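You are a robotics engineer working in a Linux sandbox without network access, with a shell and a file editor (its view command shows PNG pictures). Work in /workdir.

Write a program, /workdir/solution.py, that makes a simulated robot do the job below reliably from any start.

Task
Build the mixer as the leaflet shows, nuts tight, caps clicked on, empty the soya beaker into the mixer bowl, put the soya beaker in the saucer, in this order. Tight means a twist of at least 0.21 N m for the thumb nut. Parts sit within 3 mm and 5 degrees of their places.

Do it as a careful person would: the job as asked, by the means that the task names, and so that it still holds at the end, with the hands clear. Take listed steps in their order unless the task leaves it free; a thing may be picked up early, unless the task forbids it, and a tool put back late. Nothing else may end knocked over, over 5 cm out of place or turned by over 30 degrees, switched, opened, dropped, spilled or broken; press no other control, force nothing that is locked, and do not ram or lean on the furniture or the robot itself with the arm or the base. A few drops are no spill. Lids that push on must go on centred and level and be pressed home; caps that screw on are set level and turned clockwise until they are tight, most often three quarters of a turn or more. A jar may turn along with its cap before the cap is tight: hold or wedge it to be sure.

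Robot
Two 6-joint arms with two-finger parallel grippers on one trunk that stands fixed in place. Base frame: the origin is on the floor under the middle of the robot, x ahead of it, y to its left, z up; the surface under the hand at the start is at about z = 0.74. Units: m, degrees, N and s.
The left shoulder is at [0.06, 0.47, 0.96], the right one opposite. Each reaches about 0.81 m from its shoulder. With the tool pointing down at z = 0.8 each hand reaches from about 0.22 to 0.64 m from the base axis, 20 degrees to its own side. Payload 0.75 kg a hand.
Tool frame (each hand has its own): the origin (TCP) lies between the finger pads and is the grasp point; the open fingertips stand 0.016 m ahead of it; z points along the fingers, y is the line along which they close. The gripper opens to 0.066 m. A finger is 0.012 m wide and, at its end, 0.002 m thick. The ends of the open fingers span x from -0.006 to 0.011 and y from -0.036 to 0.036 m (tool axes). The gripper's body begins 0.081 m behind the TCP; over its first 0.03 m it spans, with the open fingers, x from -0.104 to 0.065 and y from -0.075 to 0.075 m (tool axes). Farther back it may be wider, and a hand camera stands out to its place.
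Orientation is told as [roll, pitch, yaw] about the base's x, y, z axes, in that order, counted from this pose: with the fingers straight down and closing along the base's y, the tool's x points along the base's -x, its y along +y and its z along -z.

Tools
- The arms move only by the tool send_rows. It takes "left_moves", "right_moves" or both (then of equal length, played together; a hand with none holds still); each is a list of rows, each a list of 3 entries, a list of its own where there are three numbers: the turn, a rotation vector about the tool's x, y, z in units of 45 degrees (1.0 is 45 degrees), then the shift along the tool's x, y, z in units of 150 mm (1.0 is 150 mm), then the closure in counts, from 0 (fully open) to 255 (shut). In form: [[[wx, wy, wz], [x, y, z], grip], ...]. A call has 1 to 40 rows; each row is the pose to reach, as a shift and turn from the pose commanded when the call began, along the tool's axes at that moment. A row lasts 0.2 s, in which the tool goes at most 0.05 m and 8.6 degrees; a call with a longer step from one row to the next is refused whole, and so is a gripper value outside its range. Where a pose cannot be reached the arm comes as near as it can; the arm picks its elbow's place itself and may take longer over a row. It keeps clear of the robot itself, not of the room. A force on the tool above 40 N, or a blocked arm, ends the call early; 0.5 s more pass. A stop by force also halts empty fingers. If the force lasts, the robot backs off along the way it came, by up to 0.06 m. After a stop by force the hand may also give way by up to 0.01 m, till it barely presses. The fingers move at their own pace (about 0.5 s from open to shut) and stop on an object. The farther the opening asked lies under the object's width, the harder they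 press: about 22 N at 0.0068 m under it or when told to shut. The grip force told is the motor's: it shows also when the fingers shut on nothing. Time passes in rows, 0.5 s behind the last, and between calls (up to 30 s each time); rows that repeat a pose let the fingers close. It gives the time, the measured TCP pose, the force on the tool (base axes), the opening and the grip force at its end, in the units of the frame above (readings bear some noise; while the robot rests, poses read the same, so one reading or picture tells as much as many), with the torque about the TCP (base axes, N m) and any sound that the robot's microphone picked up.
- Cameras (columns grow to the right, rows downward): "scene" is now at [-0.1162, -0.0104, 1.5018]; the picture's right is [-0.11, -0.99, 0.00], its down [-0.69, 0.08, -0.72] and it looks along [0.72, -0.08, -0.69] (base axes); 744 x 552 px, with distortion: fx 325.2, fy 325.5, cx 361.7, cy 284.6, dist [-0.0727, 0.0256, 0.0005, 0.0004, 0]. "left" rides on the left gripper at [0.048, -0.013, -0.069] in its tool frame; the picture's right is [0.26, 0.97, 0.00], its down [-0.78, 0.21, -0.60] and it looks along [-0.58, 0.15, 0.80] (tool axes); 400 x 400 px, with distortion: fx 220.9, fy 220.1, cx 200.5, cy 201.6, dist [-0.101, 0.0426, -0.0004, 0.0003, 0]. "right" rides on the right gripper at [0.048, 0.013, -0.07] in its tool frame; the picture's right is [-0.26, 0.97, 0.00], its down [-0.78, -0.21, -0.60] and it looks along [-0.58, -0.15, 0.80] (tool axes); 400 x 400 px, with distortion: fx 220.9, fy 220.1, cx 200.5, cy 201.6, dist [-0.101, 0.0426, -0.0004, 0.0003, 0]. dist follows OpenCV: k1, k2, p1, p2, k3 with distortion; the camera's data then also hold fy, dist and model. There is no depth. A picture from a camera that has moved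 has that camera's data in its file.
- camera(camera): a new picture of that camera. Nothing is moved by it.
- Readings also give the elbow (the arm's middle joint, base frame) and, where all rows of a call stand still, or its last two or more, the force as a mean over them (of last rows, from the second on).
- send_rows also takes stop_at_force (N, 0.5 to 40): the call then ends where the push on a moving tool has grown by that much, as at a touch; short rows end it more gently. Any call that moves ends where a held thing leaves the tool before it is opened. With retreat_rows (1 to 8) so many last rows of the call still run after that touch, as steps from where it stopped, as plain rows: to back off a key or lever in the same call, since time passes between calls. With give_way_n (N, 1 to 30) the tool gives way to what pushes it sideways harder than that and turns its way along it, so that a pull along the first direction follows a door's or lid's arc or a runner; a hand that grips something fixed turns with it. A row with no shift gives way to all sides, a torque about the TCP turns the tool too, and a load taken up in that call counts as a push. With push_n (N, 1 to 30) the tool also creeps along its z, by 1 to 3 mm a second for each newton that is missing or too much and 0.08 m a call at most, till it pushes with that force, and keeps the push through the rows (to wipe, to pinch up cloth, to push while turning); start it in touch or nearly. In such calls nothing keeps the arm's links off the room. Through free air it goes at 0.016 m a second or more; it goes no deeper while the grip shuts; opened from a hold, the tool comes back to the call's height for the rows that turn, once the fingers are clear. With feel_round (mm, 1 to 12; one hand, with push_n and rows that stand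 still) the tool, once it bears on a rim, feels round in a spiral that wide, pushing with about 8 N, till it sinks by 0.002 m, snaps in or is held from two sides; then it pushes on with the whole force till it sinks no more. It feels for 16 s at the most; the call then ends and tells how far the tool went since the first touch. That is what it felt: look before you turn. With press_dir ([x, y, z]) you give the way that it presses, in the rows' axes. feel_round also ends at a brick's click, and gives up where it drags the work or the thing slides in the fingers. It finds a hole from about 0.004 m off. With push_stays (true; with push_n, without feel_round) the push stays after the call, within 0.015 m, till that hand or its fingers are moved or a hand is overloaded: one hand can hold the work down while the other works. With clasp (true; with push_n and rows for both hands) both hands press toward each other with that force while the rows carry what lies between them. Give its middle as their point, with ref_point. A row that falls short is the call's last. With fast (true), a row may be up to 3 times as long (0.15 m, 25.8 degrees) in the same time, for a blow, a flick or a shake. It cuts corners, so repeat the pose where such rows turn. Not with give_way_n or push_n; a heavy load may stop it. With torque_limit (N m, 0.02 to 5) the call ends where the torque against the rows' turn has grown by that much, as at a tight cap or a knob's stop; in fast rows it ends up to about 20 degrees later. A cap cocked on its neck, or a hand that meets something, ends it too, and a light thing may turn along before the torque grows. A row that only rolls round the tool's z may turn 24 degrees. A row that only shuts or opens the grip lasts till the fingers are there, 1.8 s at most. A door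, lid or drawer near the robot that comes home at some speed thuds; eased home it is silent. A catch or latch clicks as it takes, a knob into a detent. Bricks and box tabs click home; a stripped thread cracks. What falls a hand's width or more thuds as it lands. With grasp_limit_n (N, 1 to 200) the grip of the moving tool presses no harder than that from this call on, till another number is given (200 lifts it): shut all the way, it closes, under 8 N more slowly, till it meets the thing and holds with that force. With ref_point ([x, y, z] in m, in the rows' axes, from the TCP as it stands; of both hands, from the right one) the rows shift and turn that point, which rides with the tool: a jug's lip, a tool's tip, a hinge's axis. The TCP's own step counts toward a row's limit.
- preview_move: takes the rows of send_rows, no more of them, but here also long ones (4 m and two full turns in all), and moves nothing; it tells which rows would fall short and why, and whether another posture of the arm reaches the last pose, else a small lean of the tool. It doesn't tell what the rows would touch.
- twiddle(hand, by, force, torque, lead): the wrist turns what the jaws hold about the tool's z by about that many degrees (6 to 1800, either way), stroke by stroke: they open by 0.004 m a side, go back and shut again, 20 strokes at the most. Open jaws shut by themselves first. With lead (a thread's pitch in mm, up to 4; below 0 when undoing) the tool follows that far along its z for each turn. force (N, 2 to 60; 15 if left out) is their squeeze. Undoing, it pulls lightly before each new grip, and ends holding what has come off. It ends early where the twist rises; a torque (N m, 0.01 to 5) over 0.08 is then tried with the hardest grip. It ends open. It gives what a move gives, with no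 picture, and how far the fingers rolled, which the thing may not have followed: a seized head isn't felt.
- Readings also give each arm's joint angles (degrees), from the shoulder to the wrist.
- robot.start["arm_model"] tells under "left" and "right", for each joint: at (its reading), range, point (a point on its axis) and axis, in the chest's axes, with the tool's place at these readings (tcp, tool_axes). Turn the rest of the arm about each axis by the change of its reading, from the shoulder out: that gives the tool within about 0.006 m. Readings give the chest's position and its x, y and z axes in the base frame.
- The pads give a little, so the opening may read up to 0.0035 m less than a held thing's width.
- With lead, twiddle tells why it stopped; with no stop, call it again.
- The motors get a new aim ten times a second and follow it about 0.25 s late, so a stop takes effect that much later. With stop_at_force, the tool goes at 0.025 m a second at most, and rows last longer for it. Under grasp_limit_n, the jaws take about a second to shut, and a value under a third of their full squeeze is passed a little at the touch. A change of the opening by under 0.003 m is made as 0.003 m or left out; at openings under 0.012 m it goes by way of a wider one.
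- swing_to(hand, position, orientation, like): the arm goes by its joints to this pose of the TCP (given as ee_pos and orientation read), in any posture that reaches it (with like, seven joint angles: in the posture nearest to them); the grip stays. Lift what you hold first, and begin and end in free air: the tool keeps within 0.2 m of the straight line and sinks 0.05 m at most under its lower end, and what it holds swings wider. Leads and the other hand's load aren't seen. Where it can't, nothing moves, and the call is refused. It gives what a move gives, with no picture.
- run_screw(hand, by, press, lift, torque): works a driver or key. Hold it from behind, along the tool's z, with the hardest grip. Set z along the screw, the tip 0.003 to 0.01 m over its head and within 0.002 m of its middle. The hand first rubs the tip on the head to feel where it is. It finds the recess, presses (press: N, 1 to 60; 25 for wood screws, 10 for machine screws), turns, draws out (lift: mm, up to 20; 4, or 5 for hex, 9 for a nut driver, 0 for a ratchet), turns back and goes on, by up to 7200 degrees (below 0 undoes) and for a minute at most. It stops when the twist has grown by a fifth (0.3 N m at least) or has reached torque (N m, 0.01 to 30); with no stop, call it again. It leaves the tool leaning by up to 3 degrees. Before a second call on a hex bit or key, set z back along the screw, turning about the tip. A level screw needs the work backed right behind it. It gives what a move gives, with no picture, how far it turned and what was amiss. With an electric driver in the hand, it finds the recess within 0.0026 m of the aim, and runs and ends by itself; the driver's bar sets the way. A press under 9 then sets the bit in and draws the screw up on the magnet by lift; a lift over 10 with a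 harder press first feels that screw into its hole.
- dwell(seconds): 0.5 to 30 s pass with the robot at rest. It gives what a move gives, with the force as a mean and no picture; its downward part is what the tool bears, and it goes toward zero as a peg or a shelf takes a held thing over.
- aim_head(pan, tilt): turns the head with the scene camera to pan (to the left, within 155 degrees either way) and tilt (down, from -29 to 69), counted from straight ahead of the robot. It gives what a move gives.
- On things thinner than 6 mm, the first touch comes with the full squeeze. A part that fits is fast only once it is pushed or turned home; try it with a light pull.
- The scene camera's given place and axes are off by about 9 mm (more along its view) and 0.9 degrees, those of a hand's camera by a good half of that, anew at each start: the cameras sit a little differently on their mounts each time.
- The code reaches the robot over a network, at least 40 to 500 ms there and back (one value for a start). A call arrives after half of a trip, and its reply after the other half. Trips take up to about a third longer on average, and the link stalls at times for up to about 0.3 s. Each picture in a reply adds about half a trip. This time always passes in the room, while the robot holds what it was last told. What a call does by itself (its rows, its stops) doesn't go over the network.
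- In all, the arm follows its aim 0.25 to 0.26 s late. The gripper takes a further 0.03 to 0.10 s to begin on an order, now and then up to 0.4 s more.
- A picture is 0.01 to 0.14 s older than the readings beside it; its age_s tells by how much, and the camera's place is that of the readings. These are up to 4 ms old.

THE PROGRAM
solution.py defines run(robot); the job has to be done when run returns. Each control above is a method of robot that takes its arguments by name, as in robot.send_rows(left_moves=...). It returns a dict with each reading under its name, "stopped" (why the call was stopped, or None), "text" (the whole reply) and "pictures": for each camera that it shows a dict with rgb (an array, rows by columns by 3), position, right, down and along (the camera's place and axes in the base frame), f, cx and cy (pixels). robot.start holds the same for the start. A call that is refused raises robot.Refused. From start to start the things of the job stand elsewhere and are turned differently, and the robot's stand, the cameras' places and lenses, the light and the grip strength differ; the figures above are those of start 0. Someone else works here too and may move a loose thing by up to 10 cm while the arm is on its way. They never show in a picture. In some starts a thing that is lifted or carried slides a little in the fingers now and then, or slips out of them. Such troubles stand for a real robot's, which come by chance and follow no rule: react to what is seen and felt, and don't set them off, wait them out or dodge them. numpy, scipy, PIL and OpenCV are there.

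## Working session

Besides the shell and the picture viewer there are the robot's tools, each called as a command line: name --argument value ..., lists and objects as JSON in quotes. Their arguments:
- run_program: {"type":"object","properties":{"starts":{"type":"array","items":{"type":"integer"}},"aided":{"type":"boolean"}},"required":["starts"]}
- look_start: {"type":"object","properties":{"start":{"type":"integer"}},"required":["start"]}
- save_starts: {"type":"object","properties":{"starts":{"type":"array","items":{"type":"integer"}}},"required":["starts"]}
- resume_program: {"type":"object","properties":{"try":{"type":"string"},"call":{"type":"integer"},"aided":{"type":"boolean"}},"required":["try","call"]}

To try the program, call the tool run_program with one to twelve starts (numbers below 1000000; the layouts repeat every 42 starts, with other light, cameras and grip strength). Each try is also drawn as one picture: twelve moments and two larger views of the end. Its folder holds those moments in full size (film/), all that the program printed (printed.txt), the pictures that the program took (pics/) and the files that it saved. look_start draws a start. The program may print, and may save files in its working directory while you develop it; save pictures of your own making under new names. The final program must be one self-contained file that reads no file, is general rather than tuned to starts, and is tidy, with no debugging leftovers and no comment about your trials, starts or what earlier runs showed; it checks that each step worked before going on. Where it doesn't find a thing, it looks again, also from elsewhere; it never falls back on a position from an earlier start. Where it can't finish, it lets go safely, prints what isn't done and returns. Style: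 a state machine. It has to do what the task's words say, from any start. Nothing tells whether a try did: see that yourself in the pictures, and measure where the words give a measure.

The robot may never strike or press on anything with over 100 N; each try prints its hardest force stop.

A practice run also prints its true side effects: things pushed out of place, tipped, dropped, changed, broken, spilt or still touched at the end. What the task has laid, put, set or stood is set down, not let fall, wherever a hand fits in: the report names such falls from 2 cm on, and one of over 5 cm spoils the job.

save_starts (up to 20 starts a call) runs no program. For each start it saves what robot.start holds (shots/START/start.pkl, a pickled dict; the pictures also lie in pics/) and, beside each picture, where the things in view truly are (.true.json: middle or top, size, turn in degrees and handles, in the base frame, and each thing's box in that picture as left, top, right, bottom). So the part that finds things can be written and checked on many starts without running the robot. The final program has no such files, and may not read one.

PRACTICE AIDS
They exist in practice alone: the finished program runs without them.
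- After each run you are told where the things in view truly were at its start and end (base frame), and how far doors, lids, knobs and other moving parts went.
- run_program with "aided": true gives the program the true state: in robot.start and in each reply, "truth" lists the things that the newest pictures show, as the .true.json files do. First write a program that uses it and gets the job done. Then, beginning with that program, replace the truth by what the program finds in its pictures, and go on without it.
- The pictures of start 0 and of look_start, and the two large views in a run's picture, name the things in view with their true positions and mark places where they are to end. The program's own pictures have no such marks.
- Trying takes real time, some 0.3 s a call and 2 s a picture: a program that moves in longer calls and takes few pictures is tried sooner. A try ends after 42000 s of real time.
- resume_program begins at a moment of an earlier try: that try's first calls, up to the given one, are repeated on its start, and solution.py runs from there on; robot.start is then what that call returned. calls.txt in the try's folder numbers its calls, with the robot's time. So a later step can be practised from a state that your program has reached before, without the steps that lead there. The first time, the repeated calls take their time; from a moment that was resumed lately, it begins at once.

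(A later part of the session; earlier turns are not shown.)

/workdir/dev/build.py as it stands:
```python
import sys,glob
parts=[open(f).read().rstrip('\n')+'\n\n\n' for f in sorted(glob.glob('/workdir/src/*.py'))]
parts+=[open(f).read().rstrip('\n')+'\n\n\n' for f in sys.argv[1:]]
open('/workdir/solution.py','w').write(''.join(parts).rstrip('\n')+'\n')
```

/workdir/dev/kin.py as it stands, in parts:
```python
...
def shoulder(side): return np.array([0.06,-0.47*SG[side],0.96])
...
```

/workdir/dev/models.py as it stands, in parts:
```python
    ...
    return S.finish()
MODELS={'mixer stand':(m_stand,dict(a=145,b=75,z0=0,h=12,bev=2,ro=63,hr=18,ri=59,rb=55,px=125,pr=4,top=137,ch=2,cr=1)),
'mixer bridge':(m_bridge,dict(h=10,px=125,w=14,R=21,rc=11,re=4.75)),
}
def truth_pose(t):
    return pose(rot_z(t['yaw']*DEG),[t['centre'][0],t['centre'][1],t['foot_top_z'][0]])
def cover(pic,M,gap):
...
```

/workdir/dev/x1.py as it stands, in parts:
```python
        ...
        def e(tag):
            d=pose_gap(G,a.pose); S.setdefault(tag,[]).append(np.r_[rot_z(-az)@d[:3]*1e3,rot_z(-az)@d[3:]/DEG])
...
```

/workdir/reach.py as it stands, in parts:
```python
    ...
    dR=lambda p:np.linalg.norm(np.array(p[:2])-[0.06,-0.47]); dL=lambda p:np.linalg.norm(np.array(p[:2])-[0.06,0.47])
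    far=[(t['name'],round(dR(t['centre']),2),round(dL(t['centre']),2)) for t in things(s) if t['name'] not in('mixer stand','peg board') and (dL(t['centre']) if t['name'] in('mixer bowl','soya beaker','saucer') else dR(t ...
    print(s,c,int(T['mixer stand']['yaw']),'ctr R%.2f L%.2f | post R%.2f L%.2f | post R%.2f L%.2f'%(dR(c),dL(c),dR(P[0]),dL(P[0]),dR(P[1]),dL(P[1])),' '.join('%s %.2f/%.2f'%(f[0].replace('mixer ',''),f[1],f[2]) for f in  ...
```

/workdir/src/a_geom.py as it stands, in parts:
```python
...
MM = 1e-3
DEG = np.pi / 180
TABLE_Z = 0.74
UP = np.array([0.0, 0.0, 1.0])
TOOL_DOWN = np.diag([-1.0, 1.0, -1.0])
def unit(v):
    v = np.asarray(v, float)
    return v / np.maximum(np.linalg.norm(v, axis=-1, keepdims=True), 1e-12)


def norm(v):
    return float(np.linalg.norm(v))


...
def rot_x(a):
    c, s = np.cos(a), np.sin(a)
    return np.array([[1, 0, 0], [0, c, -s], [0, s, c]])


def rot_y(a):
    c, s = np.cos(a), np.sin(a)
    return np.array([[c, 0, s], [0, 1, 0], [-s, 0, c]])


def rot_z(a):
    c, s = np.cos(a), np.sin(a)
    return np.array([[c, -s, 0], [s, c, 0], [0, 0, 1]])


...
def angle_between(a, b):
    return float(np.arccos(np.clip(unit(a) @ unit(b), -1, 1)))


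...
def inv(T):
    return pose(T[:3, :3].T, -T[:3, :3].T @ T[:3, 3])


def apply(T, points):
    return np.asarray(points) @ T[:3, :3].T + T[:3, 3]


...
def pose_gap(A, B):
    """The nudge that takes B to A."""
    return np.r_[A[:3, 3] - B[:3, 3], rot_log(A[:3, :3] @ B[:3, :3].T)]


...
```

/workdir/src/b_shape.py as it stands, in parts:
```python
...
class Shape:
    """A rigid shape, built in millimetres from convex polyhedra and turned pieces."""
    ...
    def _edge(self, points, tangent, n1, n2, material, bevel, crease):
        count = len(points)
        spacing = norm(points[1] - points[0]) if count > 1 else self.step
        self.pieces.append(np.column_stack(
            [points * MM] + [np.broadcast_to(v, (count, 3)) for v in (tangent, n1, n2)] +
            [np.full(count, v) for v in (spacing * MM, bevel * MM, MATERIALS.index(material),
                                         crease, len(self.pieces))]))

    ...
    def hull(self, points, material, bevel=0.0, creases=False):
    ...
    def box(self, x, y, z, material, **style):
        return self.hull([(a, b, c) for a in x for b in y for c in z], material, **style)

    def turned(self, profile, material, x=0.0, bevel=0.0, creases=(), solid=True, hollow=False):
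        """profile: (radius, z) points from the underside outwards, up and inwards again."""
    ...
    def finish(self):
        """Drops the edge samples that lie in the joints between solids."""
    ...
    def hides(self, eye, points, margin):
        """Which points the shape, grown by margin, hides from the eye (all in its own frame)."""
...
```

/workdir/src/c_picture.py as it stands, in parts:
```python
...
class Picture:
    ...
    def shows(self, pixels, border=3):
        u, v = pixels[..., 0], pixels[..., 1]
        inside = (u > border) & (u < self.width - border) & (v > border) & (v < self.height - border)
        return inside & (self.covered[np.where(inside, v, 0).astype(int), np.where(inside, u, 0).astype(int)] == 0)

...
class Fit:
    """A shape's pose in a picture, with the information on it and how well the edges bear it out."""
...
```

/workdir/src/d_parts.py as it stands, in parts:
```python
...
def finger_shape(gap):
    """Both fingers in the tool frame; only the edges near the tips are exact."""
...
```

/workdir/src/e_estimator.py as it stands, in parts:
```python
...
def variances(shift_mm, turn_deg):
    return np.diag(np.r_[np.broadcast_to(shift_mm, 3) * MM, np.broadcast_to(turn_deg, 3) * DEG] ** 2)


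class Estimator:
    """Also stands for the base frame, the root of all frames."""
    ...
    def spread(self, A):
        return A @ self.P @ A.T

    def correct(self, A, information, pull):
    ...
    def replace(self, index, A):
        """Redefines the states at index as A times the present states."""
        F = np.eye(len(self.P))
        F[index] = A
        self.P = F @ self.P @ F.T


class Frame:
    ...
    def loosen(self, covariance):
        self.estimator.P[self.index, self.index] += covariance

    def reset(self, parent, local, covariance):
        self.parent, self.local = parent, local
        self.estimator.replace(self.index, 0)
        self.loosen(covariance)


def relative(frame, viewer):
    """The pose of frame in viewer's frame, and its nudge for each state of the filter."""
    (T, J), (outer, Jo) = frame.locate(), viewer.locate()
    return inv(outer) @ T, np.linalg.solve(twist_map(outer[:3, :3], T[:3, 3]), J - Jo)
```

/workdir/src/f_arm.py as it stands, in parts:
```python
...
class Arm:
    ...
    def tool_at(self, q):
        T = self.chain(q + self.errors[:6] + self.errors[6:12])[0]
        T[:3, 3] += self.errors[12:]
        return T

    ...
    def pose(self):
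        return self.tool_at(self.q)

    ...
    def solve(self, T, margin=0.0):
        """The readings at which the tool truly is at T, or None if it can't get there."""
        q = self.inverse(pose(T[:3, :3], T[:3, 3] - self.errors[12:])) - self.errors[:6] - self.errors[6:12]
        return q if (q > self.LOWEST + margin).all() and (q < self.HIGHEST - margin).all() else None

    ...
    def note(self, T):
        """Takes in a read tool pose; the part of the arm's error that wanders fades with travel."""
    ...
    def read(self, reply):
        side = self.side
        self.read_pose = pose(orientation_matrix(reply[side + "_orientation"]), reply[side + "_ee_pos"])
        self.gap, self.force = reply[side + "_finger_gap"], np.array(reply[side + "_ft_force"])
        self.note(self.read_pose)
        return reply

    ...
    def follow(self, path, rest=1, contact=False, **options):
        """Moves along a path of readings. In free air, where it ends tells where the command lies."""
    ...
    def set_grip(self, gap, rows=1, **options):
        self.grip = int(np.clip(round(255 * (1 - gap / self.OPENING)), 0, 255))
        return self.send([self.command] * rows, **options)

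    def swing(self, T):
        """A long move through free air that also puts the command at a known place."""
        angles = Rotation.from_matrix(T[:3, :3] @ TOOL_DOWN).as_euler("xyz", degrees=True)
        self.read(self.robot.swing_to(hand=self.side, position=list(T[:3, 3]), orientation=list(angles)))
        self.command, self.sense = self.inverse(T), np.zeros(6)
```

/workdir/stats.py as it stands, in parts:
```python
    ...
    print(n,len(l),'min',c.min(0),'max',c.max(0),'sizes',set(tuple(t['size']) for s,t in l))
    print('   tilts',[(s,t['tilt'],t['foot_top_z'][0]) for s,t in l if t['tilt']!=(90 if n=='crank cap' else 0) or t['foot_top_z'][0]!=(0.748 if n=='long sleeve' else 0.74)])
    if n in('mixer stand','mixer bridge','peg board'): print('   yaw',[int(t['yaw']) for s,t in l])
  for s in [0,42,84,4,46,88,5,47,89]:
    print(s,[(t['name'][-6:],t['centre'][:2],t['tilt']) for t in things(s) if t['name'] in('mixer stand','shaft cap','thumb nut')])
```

```bash
cd /workdir && grep -h -o '{"name": "leaflet"[^}]*}' shots/*/pics/*.true.json | head -3; python - <<'E'
import pickle
L=pickle.load(open('/workdir/runs/014_start1/log.pkl','rb'))
print([t for t in L[1][1]['truth'] if t['name']=='leaflet'])
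E
cat > src/g_sight.py <<'E'
# ---------------------------------------------------------------------------
# Cameras, and what their pictures tell the filter
# ---------------------------------------------------------------------------

def in_work_area(points):
    x, y = points[..., 0], points[..., 1]
    return (x > 0.2) & (x < 0.86) & (y > -0.74) & (y < 0.5)


class Camera(Frame):
    def __init__(self, robot, estimator, name, arm=None):
        self.robot, self.name, self.arm = robot, name, arm
        given = Picture(robot.camera(camera=name)["pictures"][name]).given_pose
        self.given_mount = inv(arm.read_pose) @ given if arm else given
        lateral, axial, turn = (3.5, 7.0, 0.4) if arm else (6.0, 11.0, 0.6)
        axes = np.kron(np.eye(2), self.given_mount[:3, :3])
        covariance = axes @ variances([lateral, lateral, axial], turn) @ axes.T
        super().__init__(estimator, arm or estimator, self.given_mount, covariance)
        self.table_colours = []

    def pose_for(self, picture):
        return self.arm.tool_at(picture.q) @ self.local if self.arm else self.local

    def on_plane(self, picture, pixels, height):
        """Where the pixels' rays meet a level plane; far outside the room if they don't."""
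        T = self.pose_for(picture)
        rays = picture.rays(pixels) @ T[:3, :3].T
        return T[:3, 3] + rays * ((height - T[2, 3]) / np.minimum(rays[:, 2:], -1e-6))

    def shoot(self):
        picture = Picture(self.robot.camera(camera=self.name)["pictures"][self.name])
        picture.camera = self
        if self.arm:
            self.arm.note(picture.given_pose @ inv(self.given_mount))
            picture.q = self.arm.q
            self.cover_fingers(picture)
        self.balance(picture)
        return picture

    def cover_fingers(self, picture):
        v, u = np.mgrid[0.5:picture.height:2, 0.5:picture.width:2]
        far = apply(self.local, picture.rays(np.column_stack([u.ravel(), v.ravel()])))
        mask = finger_shape(self.arm.gap).hides(self.local[:3, 3], far, 0.0).reshape(u.shape)
        mask = cv2.resize(mask.astype(np.uint8), (picture.width, picture.height), interpolation=cv2.INTER_NEAREST)
        picture.covered = cv2.dilate(mask, cv2.getStructuringElement(cv2.MORPH_ELLIPSE, (7, 7)))

    def balance(self, picture):
        """Takes the table's colour as the commonest one in the work area, checked against earlier pictures."""
        pixels = np.mgrid[4:picture.width:4, 4:picture.height:4].reshape(2, -1).T
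        pixels = pixels[in_work_area(self.on_plane(picture, pixels, TABLE_Z)) & picture.shows(pixels)]
        logs = np.log(picture.rgb[pixels[:, 1], pixels[:, 0]] + 2)
        logs = logs[logs.mean(1) > np.log(35)]
        guess = np.median(self.table_colours or logs, axis=0)
        for _ in range(3):
            alike = logs[(np.abs(np.diff(logs - guess, axis=1)).max(1) < 0.09)]
            if len(alike) < 300:
                break
            guess = np.median(alike, axis=0)
        else:
            self.table_colours.append(guess)
        picture.balance(np.exp((guess + np.median(self.table_colours or [guess], axis=0)) / 2))

    def calibrate(self, picture):
        """Fixes the camera's mount by where the fingers show."""
        covered, picture.covered = picture.covered, np.zeros_like(picture.covered)
        T, A = relative(self.arm, self)
        fit = Fit(picture, finger_shape(self.arm.gap), T, self.estimator.spread(A) + variances(0.3, 0.05))
        picture.covered, picture.cache = covered, {}
        if fit.support > 0.7:
            self.estimator.correct(A, fit.information, fit.pull + fit.information @ pose_gap(fit.pose, T))
            self.cover_fingers(picture)
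        return fit.support > 0.7


class Thing(Frame):
    """A thing of the job. It lies about (its parent is the base), is held, or sits in the mixer."""

    def __init__(self, estimator, name, shape):
        super().__init__(estimator, estimator, np.eye(4), np.zeros((6, 6)))
        self.name, self.shape = name, shape
        self.known, self.missed = False, 0

    @property
    def loose(self):
        return self.parent is self.estimator

    @property
    def held(self):
        return isinstance(self.parent, Arm)

    @property
    def middle(self):
        return apply(self.pose, self.shape.centre)

    def slack(self):
        """How it may have shifted unnoticed, in its parent's axes."""
        if self.loose:
            return variances([1.5, 1.5, 0.1], [0.05, 0.05, 1.0])
        return variances([1.0, 0.3, 1.0], [0.7, 1.5, 0.7]) if self.held else variances([0.5, 0.5, 1.0], [0.3, 0.3, 1.0])


def blockers_for(thing, things, viewpoint):
    """The other things that may stand in the way of seeing thing, in the camera's frame."""
    back = inv(viewpoint)
    target = apply(back, thing.middle)
    blockers = []
    for other in things:
        if other is not thing and other.known:
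            T = back @ other.pose
            centre = apply(T, other.shape.centre)
            along = np.clip(centre @ target / (target @ target), 0, 1)
            if norm(centre - along * target) < other.shape.radius + thing.shape.radius:
                blockers.append((other.shape, T, 0.8 * MM))
    return blockers


def observe(picture, thing, things):
    """Fits a thing in a fresh picture and tells the filter. Returns True, False, or None if out of view."""
    camera, estimator = picture.camera, thing.estimator
    T, A = relative(thing, camera)
    slack = A[:, thing.index] @ thing.slack() @ A[:, thing.index].T
    fit = Fit(picture, thing.shape, T, estimator.spread(A) + slack, blockers_for(thing, things, camera.pose))
    thing.fit = fit
    if fit.length < 25:
        return None
    if fit.support < 0.45 or fit.surprise > 5:
        thing.missed += 1
        return False
    H = fit.information
    pull = fit.pull + H @ pose_gap(fit.pose, T)
    thing.loosen(thing.slack() * 0.002)
    if pull @ np.linalg.pinv(H + H @ estimator.spread(A) @ H, rcond=1e-10) @ pull > 30:
        thing.loosen(thing.slack() * 4)
    estimator.correct(A, H, pull)
    thing.missed = 0
    return True


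E
cat >> dev/models.py <<'E'
def bore(S,r,z,mat,up=True,x=0.):
    S.turned([(r+3,z),(r,z),(r,z-3)] if up else [(r,z+3),(r,z),(r+3,z)],mat,x=x,creases=(1,),solid=False); S.cones=[c for c in S.cones]
def m_sleeve(p):
    S=Shape(1.0); S.turned([(0,0),(p['r'],0),(p['r'],p['h']),(0,p['h'])],'black',bevel=p['bev']); bore(S,p['rb'],p['h'],'black'); return S.finish()
def m_bush(p):
    S=Shape(0.7); S.turned([(0,0),(p['rs'],0),(p['rs'],p['hs']),(0,p['hs'])][:3],'white',bevel=p['bs'])
    S.turned([(0,p['hs']),(p['r'],p['hs']),(p['r'],p['h']),(0,p['h'])],'white',bevel=p['bev'],creases=(2,)); bore(S,p['rb'],p['h'],'white'); return S.finish()
def m_nut(p):
    S=Shape(0.7); S.turned([(0,0),(p['r'],0),(p['r'],p['h']),(0,p['h'])],'brass',bevel=p['bev']); bore(S,p['rb'],p['h'],'brass'); bore(S,p['rb'],0,'brass',False); return S.finish()
def m_cap(mat):
    def f(p):
        S=Shape(0.6); S.turned([(0,0),(p['r'],0),(p['r'],p['h']-p['ch']),(p['r']-p['cr'],p['h']),(0,p['h'])],mat); bore(S,p['rb'],0,mat,False); return S.finish()
    return f
def m_crank(p):
    S=Shape(0.8); b=p['b']; S.box((-b,b),(-b,b),(0,p['h']),'steel',creases=True,bevel=.3); S.box((b-1,p['L']),(-p['w'],p['w']),(0,p['ha']),'steel',bevel=p['bev'],creases=True)
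    S.turned([(p['pr'],p['ha']),(p['pr'],p['top']-p['ch']),(p['pr']-p['cr'],p['top']),(0,p['top'])],'steel',x=p['px'])
    for k in range(4):
        R=rot_z(k*np.pi/2); t=np.linspace(-.8,.8,10)*p['s']
        S._edge(np.c_[0*t+p['s'],t,0*t+p['h']]@R.T,R[:,1],UP,-R[:,0],'steel',0,True); S.markings.append(len(S.pieces)-1)
    return S.finish()
def m_paddle(p):
    S=Shape(0.8); t=p['t']
    S.turned([(0,0),(p['rh'],0),(p['rh'],p['hh']-p['hc']),(p['rh']-p['hc'],p['hh']),(0,p['hh'])],'white')
    for k in range(4): S.hull(np.array([(x,y,z) for y in(-t,t) for x,z in((5,p['z0']),(p['x0'],p['z0']),(p['x1'],p['z1']),(5,p['z1']))])@rot_z(k*np.pi/2).T,'white')
    S.turned([(p['rs'],p['hh']),(p['rs'],p['zs']-1),(p['rs']-1,p['zs']),(0,p['zs'])],'steel')
    S.box((-p['s'],p['s']),(-p['s'],p['s']),(p['zs']-.5,p['zq']),'steel',creases=True)
    S.turned([(p['pr'],p['zq']-.5),(p['pr'],p['top']-p['ch']),(p['pr']-p['cr'],p['top']),(0,p['top'])],'steel')
    return S.finish()
def m_bowl(p):
    S=Shape(1.5); S.turned([(0,0),(p['r0'],0),(p['r1'],24),(p['r2'],48),(p['r'],p['h']),(0,p['h'])],'steel',creases=(4,),hollow=True)
    S.turned([(p['pr'],p['zf']),(p['pr'],p['top']-p['ch']),(p['pr']-p['cr'],p['top']),(0,p['top'])],'steel',solid=False)
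    S.turned([(p['rf']+5,p['zf']+10),(p['rf'],p['zf']),(0,p['zf'])],'steel',creases=(1,),solid=False)
    return S.finish()
def m_beaker(p):
    S=Shape(1.); S.turned([(0,0),(p['r0'],0),(p['r'],p['h']),(0,p['h'])],'orange',creases=(2,),hollow=True); return S.finish()
def m_saucer(p):
    S=Shape(1.); a=np.linspace(0,np.pi/2,5)
    ring=lambda w,r,z:np.vstack([np.c_[w-r+r*np.cos(a),w-r+r*np.sin(a),z+0*a]@rot_z(k*np.pi/2).T for k in range(4)])
    S.hull(np.vstack([ring(p['w'],p['r'],p['h']),ring(p['w0'],p['r']-(p['w']-p['w0']),0)]),'blue'); return S.finish()
def m_board(p):
    S=Shape(1.5); S.box((-p['a'],p['a']),(-p['b'],p['b']),(p['z0'],p['h']),'wood'); return S.finish()
MODELS['mixer stand'][1].update(a=145,b=75,z0=2.2,h=12.5,ro=62.7,hr=17.5,ri=58,rb=53.5,pr=3.8)
MODELS.update({'long sleeve':(m_sleeve,dict(r=10,h=95,bev=.3,rb=5)),
'shaft bush':(m_bush,dict(rs=10.5,hs=10,bs=1,r=15,h=20,bev=.7,rb=6.4)),
'thumb nut':(m_nut,dict(r=13.9,h=14,bev=1,rb=4)),
'shaft cap':(m_cap('black'),dict(r=9,h=16,ch=2.5,cr=2.5,rb=3.5)),
'crank cap':(m_cap('red'),dict(r=11,h=38,ch=2,cr=2,rb=4)),
'mixer crank':(m_crank,dict(b=12,h=12,L=79,w=8,ha=12,bev=1,pr=4,px=70,top=34,ch=4,cr=1,s=4.4)),
'mixer paddle':(m_paddle,dict(t=1.5,rh=10,hh=30,hc=2,z0=1,z1=24,x0=50,x1=58,rs=6,zs=106,s=4,zq=119,pr=3.5,top=133,ch=2,cr=1)),
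'mixer bowl':(m_bowl,dict(r0=54,r1=67,r2=78,r=87.5,h=72,pr=3,zf=2,top=14,ch=3,cr=1,rf=52)),
'soya beaker':(m_beaker,dict(r0=22,r=28.7,h=85)),
'saucer':(m_saucer,dict(w=47.5,r=18,h=12,w0=43)),
'peg board':(m_board,dict(a=105,b=55,h=8,z0=0)),
})
def truth_pose(t):
    R=rot_z(t['yaw']*DEG); p=np.array([t['centre'][0],t['centre'][1],t['foot_top_z'][0]])
    if t['name']=='mixer crank': p=p-R[:,0]*.0335
    return pose(R,p)
E
cat > dev/x2.py <<'E'
import pickle
def run(robot):
    np.set_printoptions(precision=2,suppress=True,linewidth=150)
    E=Estimator(); A={s:Arm(robot,E,s) for s in('left','right')}
    for s,a in A.items(): a.swing(pose(TOOL_DOWN,[0.33,-0.42*a.sign,1.08]))
    r=robot.dwell(seconds=1)
    for a in A.values(): a.read(r)
    C={s:Camera(robot,E,s,a) for s,a in A.items()}
    truth=lambda:[t for t in robot.camera(camera='scene')['truth'] if 'centre' in t]
    TR=truth(); print([t for t in TR if t['name']=='leaflet'])
    things=[]
    for t in TR:
        if t['name'] in('mixer stand','mixer bridge','peg board','saucer','soya beaker'):
            th=Thing(E,t['name'],MODELS[t['name']][0](MODELS[t['name']][1])); th.reset(E,truth_pose(t),variances([1,1,.2],[.05,.05,.6])); th.known=True; things.append(th)
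    LOG=[]; rng=np.random.default_rng(0)
    def goto(a,T):
        q=a.solve(T); up=lambda T,z:pose(T[:3,:3],np.r_[a.shoulder[:2]+(T[:2,3]-a.shoulder[:2])*.9,max(z,T[2,3])])
        w=[a.q]+[x for x in(a.solve(up(a.pose,.95),-.05),a.solve(up(T,.95),-.05)) if x is not None]+[q]
        a.follow(w[1:],rest=2)
    def look(side,tag):
        pic=C[side].shoot()
        res=[(t.name[-6:],observe(pic,t,things)) for t in things]
        LOG.append(dict(side=side,tag=tag,pic=pic,q=pic.q,cam=C[side].pose,tc=pic.rgb[0,0]/pic.level[0,0])); print(tag,[(n,r) for n,r in res if r is not None])
    def view(side,X,dist,zmin,n,tag,lean=45):
        a=A[side]; cam=C[side]; Ts=[]
        for k in range(3000):
            R=rot_z(rng.uniform(-3,3))@rot_x(rng.uniform(-15,15)*DEG)@rot_y(rng.uniform(-lean,25)*DEG)@TOOL_DOWN
            d=R@cam.local[:3,:3]@unit([0,rng.uniform(-.4,.2),1]); p=X-d*rng.uniform(*dist)-R@cam.local[:3,3]; T=pose(R,p); q=a.solve(T)
            if q is None or p[2]<zmin or abs(q[3])>1.2 or p[0]<.25 or p[0]>.66 or p[1]<-.62: continue
            if any(angle_between(d,e)<.5 for e,_ in Ts): continue
            body=apply(T,np.array([(x,y,z) for x in(-.104,-.05,0,.065) for y in(-.08,0,.08) for z in(-.08,)]+[(0,y,z) for y in(-.04,0,.04) for z in(.016,-.03)]))
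            if any((np.linalg.norm(body[:,:2]-t['centre'][:2],axis=1)<(.19 if t['name']=='mixer stand' else t['size'][0]*.5+.04))[body[:,2]<t['foot_top_z'][1]+.02].any() for t in TR if t['name']!='leaflet'): continue
            if body[:,0].max()>.72: continue
            Ts.append((d,T))
            if len(Ts)==n: break
        Ts.sort(key=lambda e:a.solve(e[1])[5])
        for d,T in Ts: goto(a,T); look(side,tag)
    for side in('right','left'):
        a=A[side]; home=a.pose
        for g in(.066,.03,.066):
            a.set_grip(g,2); print('calib',C[side].calibrate(C[side].shoot()),C[side].local[:3,3]*1e3)
        view(side,things[0].pose[:3,3],(.25,.4),.92,6,'mixer stand')
        print(a.errors[:6]/DEG,a.errors[12:]*1e3)
        for nm in(['mixer bridge','mixer paddle','mixer paddle top','long sleeve','shaft bush','mixer crank','thumb nut','shaft cap','crank cap'] if side=='right' else ['mixer bowl','soya beaker','saucer']):
            t=[t for t in TR if t['name']==nm.replace(' top','')][0]; X=np.array(t['centre'])+(.05*UP if 'top' in nm else 0); big=max(t['size'])>.08 and nm not in('mixer crank','mixer paddle top')
            view(side,X,(.17,.25) if big else (.11,.15),.785,5,nm)
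        goto(a,home)
    for l in LOG:
        p=l.pop('pic'); l['cam2']=C[l['side']].pose_for(p); l['cv']=p.covered; l['rgb']=p.rgb.astype(np.float16); l['lens']=(p.focal,p.middle,p.dist)
    pickle.dump((LOG,TR,truth(),{t.name:t.pose for t in things}),open('log.pkl','wb'))
E
python dev/build.py dev/models.py dev/x2.py
```

```text
[]
```

run_program --starts '[8,17]' --aided true

```text
start 8: the program crashed; ended at 9 s after 13 calls; force stops 0; side effects: none; picture: runs/017_start8/film.png
truly, at the start (base frame, m): mixer stand middle [0.454, -0.064, 0.808], turned 79.0 degrees; mixer bowl middle [0.534, 0.247, 0.776], turned 163.0 degrees; mixer paddle middle [0.581, -0.298, 0.807], turned 180.0 degrees; mixer bridge middle [0.268, -0.053, 0.745], turned -93.0 degrees; long sleeve middle [0.294, -0.269, 0.795], turned -90.0 degrees; long sleeve middle [0.294, -0.329, 0.795], turned -90.0 degrees; shaft bush middle [0.549, -0.433, 0.75], turned 96.0 degrees; mixer crank middle [0.469, -0.507, 0.757], turned 73.0 degrees; thumb nut middle [0.364, -0.298, 0.747], turned -62.0 degrees; thumb nut middle [0.439, -0.266, 0.747], turned -115.0 degrees; shaft cap middle [0.373, -0.352, 0.748], turned 172.0 degrees; crank cap middle [0.486, -0.367, 0.751], turned 171.0 degrees; soya beaker middle [0.375, 0.152, 0.783], turned -86.0 degrees; saucer top [0.32, 0.267, 0.744], turned 160.0 degrees; saucer middle [0.32, 0.267, 0.746], turned 160.0 degrees; peg board middle [0.266, -0.344, 0.753], turned -90.0 degrees
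truly, at the end (base frame, m): mixer stand middle [0.454, -0.064, 0.808], turned 79.0 degrees; mixer bowl middle [0.534, 0.247, 0.776], turned 163.0 degrees; mixer paddle middle [0.581, -0.298, 0.807], turned 180.0 degrees; mixer bridge middle [0.268, -0.053, 0.745], turned -93.0 degrees; long sleeve middle [0.294, -0.269, 0.795], turned -90.0 degrees; long sleeve middle [0.294, -0.329, 0.795], turned -90.0 degrees; shaft bush middle [0.549, -0.433, 0.75], turned 96.0 degrees; mixer crank middle [0.469, -0.507, 0.757], turned 73.0 degrees; thumb nut middle [0.364, -0.298, 0.747], turned -62.0 degrees; thumb nut middle [0.439, -0.266, 0.747], turned -115.0 degrees; shaft cap middle [0.373, -0.352, 0.748], turned 172.0 degrees; crank cap middle [0.486, -0.367, 0.751], turned 171.0 degrees; soya beaker middle [0.375, 0.152, 0.783], turned -86.0 degrees; saucer top [0.32, 0.267, 0.744], turned 160.0 degrees; peg board middle [0.266, -0.344, 0.753], turned -90.0 degrees; saucer middle [0.32, 0.267, 0.746], turned 160.0 degrees
[]
calib True [ 51.08  12.12 -70.47]
calib True [ 51.08  12.07 -70.47]
calib True [ 51.09  12.13 -70.5 ]
Traceback (most recent call last):
  File "solution.py", line 1086, in run
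    view(side,things[0].pose[:3,3],(.25,.4),.92,6,'mixer stand')
    ~~~~^^^^^^^^^^^^^^^^^^^^^^^^^^^^^^^^^^^^^^^^^^^^^^^^^^^^^^^^
  File "solution.py", line 1081, in view
    for d,T in Ts: goto(a,T); look(side,tag)
                   ~~~~^^^^^
  File "solution.py", line 1063, in goto
    a.follow(w[1:],rest=2)
    ~~~~~~~~^^^^^^^^^^^^^^
  File "solution.py", line 749, in follow
    reply = self.send(commands + commands[-1:] * rest, **options)
  File "solution.py", line 733, in send
    reply = self.read(self.robot.send_rows(**{self.side + "_moves": rows}, **options))
                      ~~~~~~~~~~~~~~~~~~~~^^^^^^^^^^^^^^^^^^^^^^^^^^^^^^^^^^^^^^^^^^^
Refused: row 3 steps farther than a row can; nothing moved

start 17: the program crashed; ended at 28 s after 17 calls; force stops 0; side effects: none; picture: runs/017_start17/film.png
truly, at the start (base frame, m): mixer stand middle [0.477, -0.072, 0.808], turned -77.0 degrees; mixer bowl middle [0.516, 0.336, 0.776], turned -34.0 degrees; mixer paddle middle [0.491, -0.327, 0.807], turned 85.0 degrees; mixer bridge middle [0.265, -0.058, 0.745], turned -86.0 degrees; long sleeve middle [0.326, -0.271, 0.795], turned -95.0 degrees; long sleeve middle [0.321, -0.331, 0.795], turned -95.0 degrees; shaft bush middle [0.316, -0.434, 0.758], turned 51.0 degrees; mixer crank middle [0.465, -0.489, 0.757], turned 126.0 degrees; thumb nut middle [0.326, -0.004, 0.747], turned 35.0 degrees; thumb nut middle [0.336, -0.094, 0.747], turned 136.0 degrees; shaft cap middle [0.386, -0.425, 0.748], turned -15.0 degrees; crank cap middle [0.552, -0.531, 0.751], turned -84.0 degrees; soya beaker middle [0.283, 0.185, 0.783], turned -90.0 degrees; saucer top [0.284, 0.292, 0.744], turned 169.0 degrees; saucer middle [0.284, 0.292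, 0.746], turned 169.0 degrees; peg board middle [0.292, -0.343, 0.753], turned -95.0 degrees
truly, at the end (base frame, m): mixer stand middle [0.477, -0.072, 0.808], turned -77.0 degrees; mixer bowl middle [0.516, 0.336, 0.776], turned -34.0 degrees; mixer paddle middle [0.491, -0.327, 0.807], turned 85.0 degrees; mixer bridge middle [0.265, -0.058, 0.745], turned -86.0 degrees; long sleeve middle [0.326, -0.271, 0.795], turned -95.0 degrees; long sleeve middle [0.321, -0.331, 0.795], turned -95.0 degrees; shaft bush middle [0.316, -0.434, 0.758], turned 51.0 degrees; mixer crank middle [0.465, -0.489, 0.757], turned 126.0 degrees; thumb nut middle [0.326, -0.004, 0.747], turned 35.0 degrees; thumb nut middle [0.336, -0.094, 0.747], turned 136.0 degrees; shaft cap middle [0.386, -0.425, 0.748], turned -15.0 degrees; crank cap middle [0.552, -0.531, 0.751], turned -84.0 degrees; soya beaker middle [0.283, 0.185, 0.783], turned -90.0 degrees; saucer top [0.284, 0.292, 0.744], turned 169.0 degrees; peg board middle [0.292, -0.343, 0.753], turned -95.0 degrees; saucer middle [0.284, 0.292, 0.746], turned 169.0 degrees
[]
calib True [ 45.93  13.61 -60.58]
calib True [ 45.96  13.52 -60.65]
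calib True [ 45.98  13.5  -60.65]
mixer stand [(' stand', True), ('bridge', True), ('beaker', True), ('saucer', True)]
mixer stand [(' stand', True), ('bridge', True), ('beaker', True), ('saucer', True)]
Traceback (most recent call last):
  File "solution.py", line 1086, in run
    view(side,things[0].pose[:3,3],(.25,.4),.92,6,'mixer stand')
    ~~~~^^^^^^^^^^^^^^^^^^^^^^^^^^^^^^^^^^^^^^^^^^^^^^^^^^^^^^^^
  File "solution.py", line 1081, in view
    for d,T in Ts: goto(a,T); look(side,tag)
                   ~~~~^^^^^
  File "solution.py", line 1063, in goto
    a.follow(w[1:],rest=2)
    ~~~~~~~~^^^^^^^^^^^^^^
  File "solution.py", line 749, in follow
    reply = self.send(commands + commands[-1:] * rest, **options)
  File "solution.py", line 733, in send
    reply = self.read(self.robot.send_rows(**{self.side + "_moves": rows}, **options))
                      ~~~~~~~~~~~~~~~~~~~~^^^^^^^^^^^^^^^^^^^^^^^^^^^^^^^^^^^^^^^^^^^
Refused: row 3 steps farther than a row can; nothing moved
```

```bash
cd /workdir && ls && wc -l src/*.py dev/*.py
```

```text
dev
mont.py
pics
plot.py
reach.py
runs
shots
solution.py
src
start0
stats.py
t1.py
t10.py
t11.py
t12.py
t13.py
t14.py
t2.py
t3.py
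t4.py
t5.py
t6.py
t7.py
t8.py
t9.py
tab.py
v
  107 src/a_geom.py
  133 src/b_shape.py
  231 src/c_picture.py
   19 src/d_parts.py
   85 src/e_estimator.py
  230 src/f_arm.py
  138 src/g_sight.py
   26 dev/base0.py
    4 dev/build.py
   29 dev/carm.py
   11 dev/e1.py
   32 dev/e2.py
   31 dev/e3.py
   13 dev/e4.py
   16 dev/e5.py
   13 dev/e6.py
   64 dev/e7.py
   18 dev/jarm.py
   45 dev/kin.py
   37 dev/lib.py
   93 dev/models.py
   16 dev/x1.py
   50 dev/x2.py
 1441 total
```

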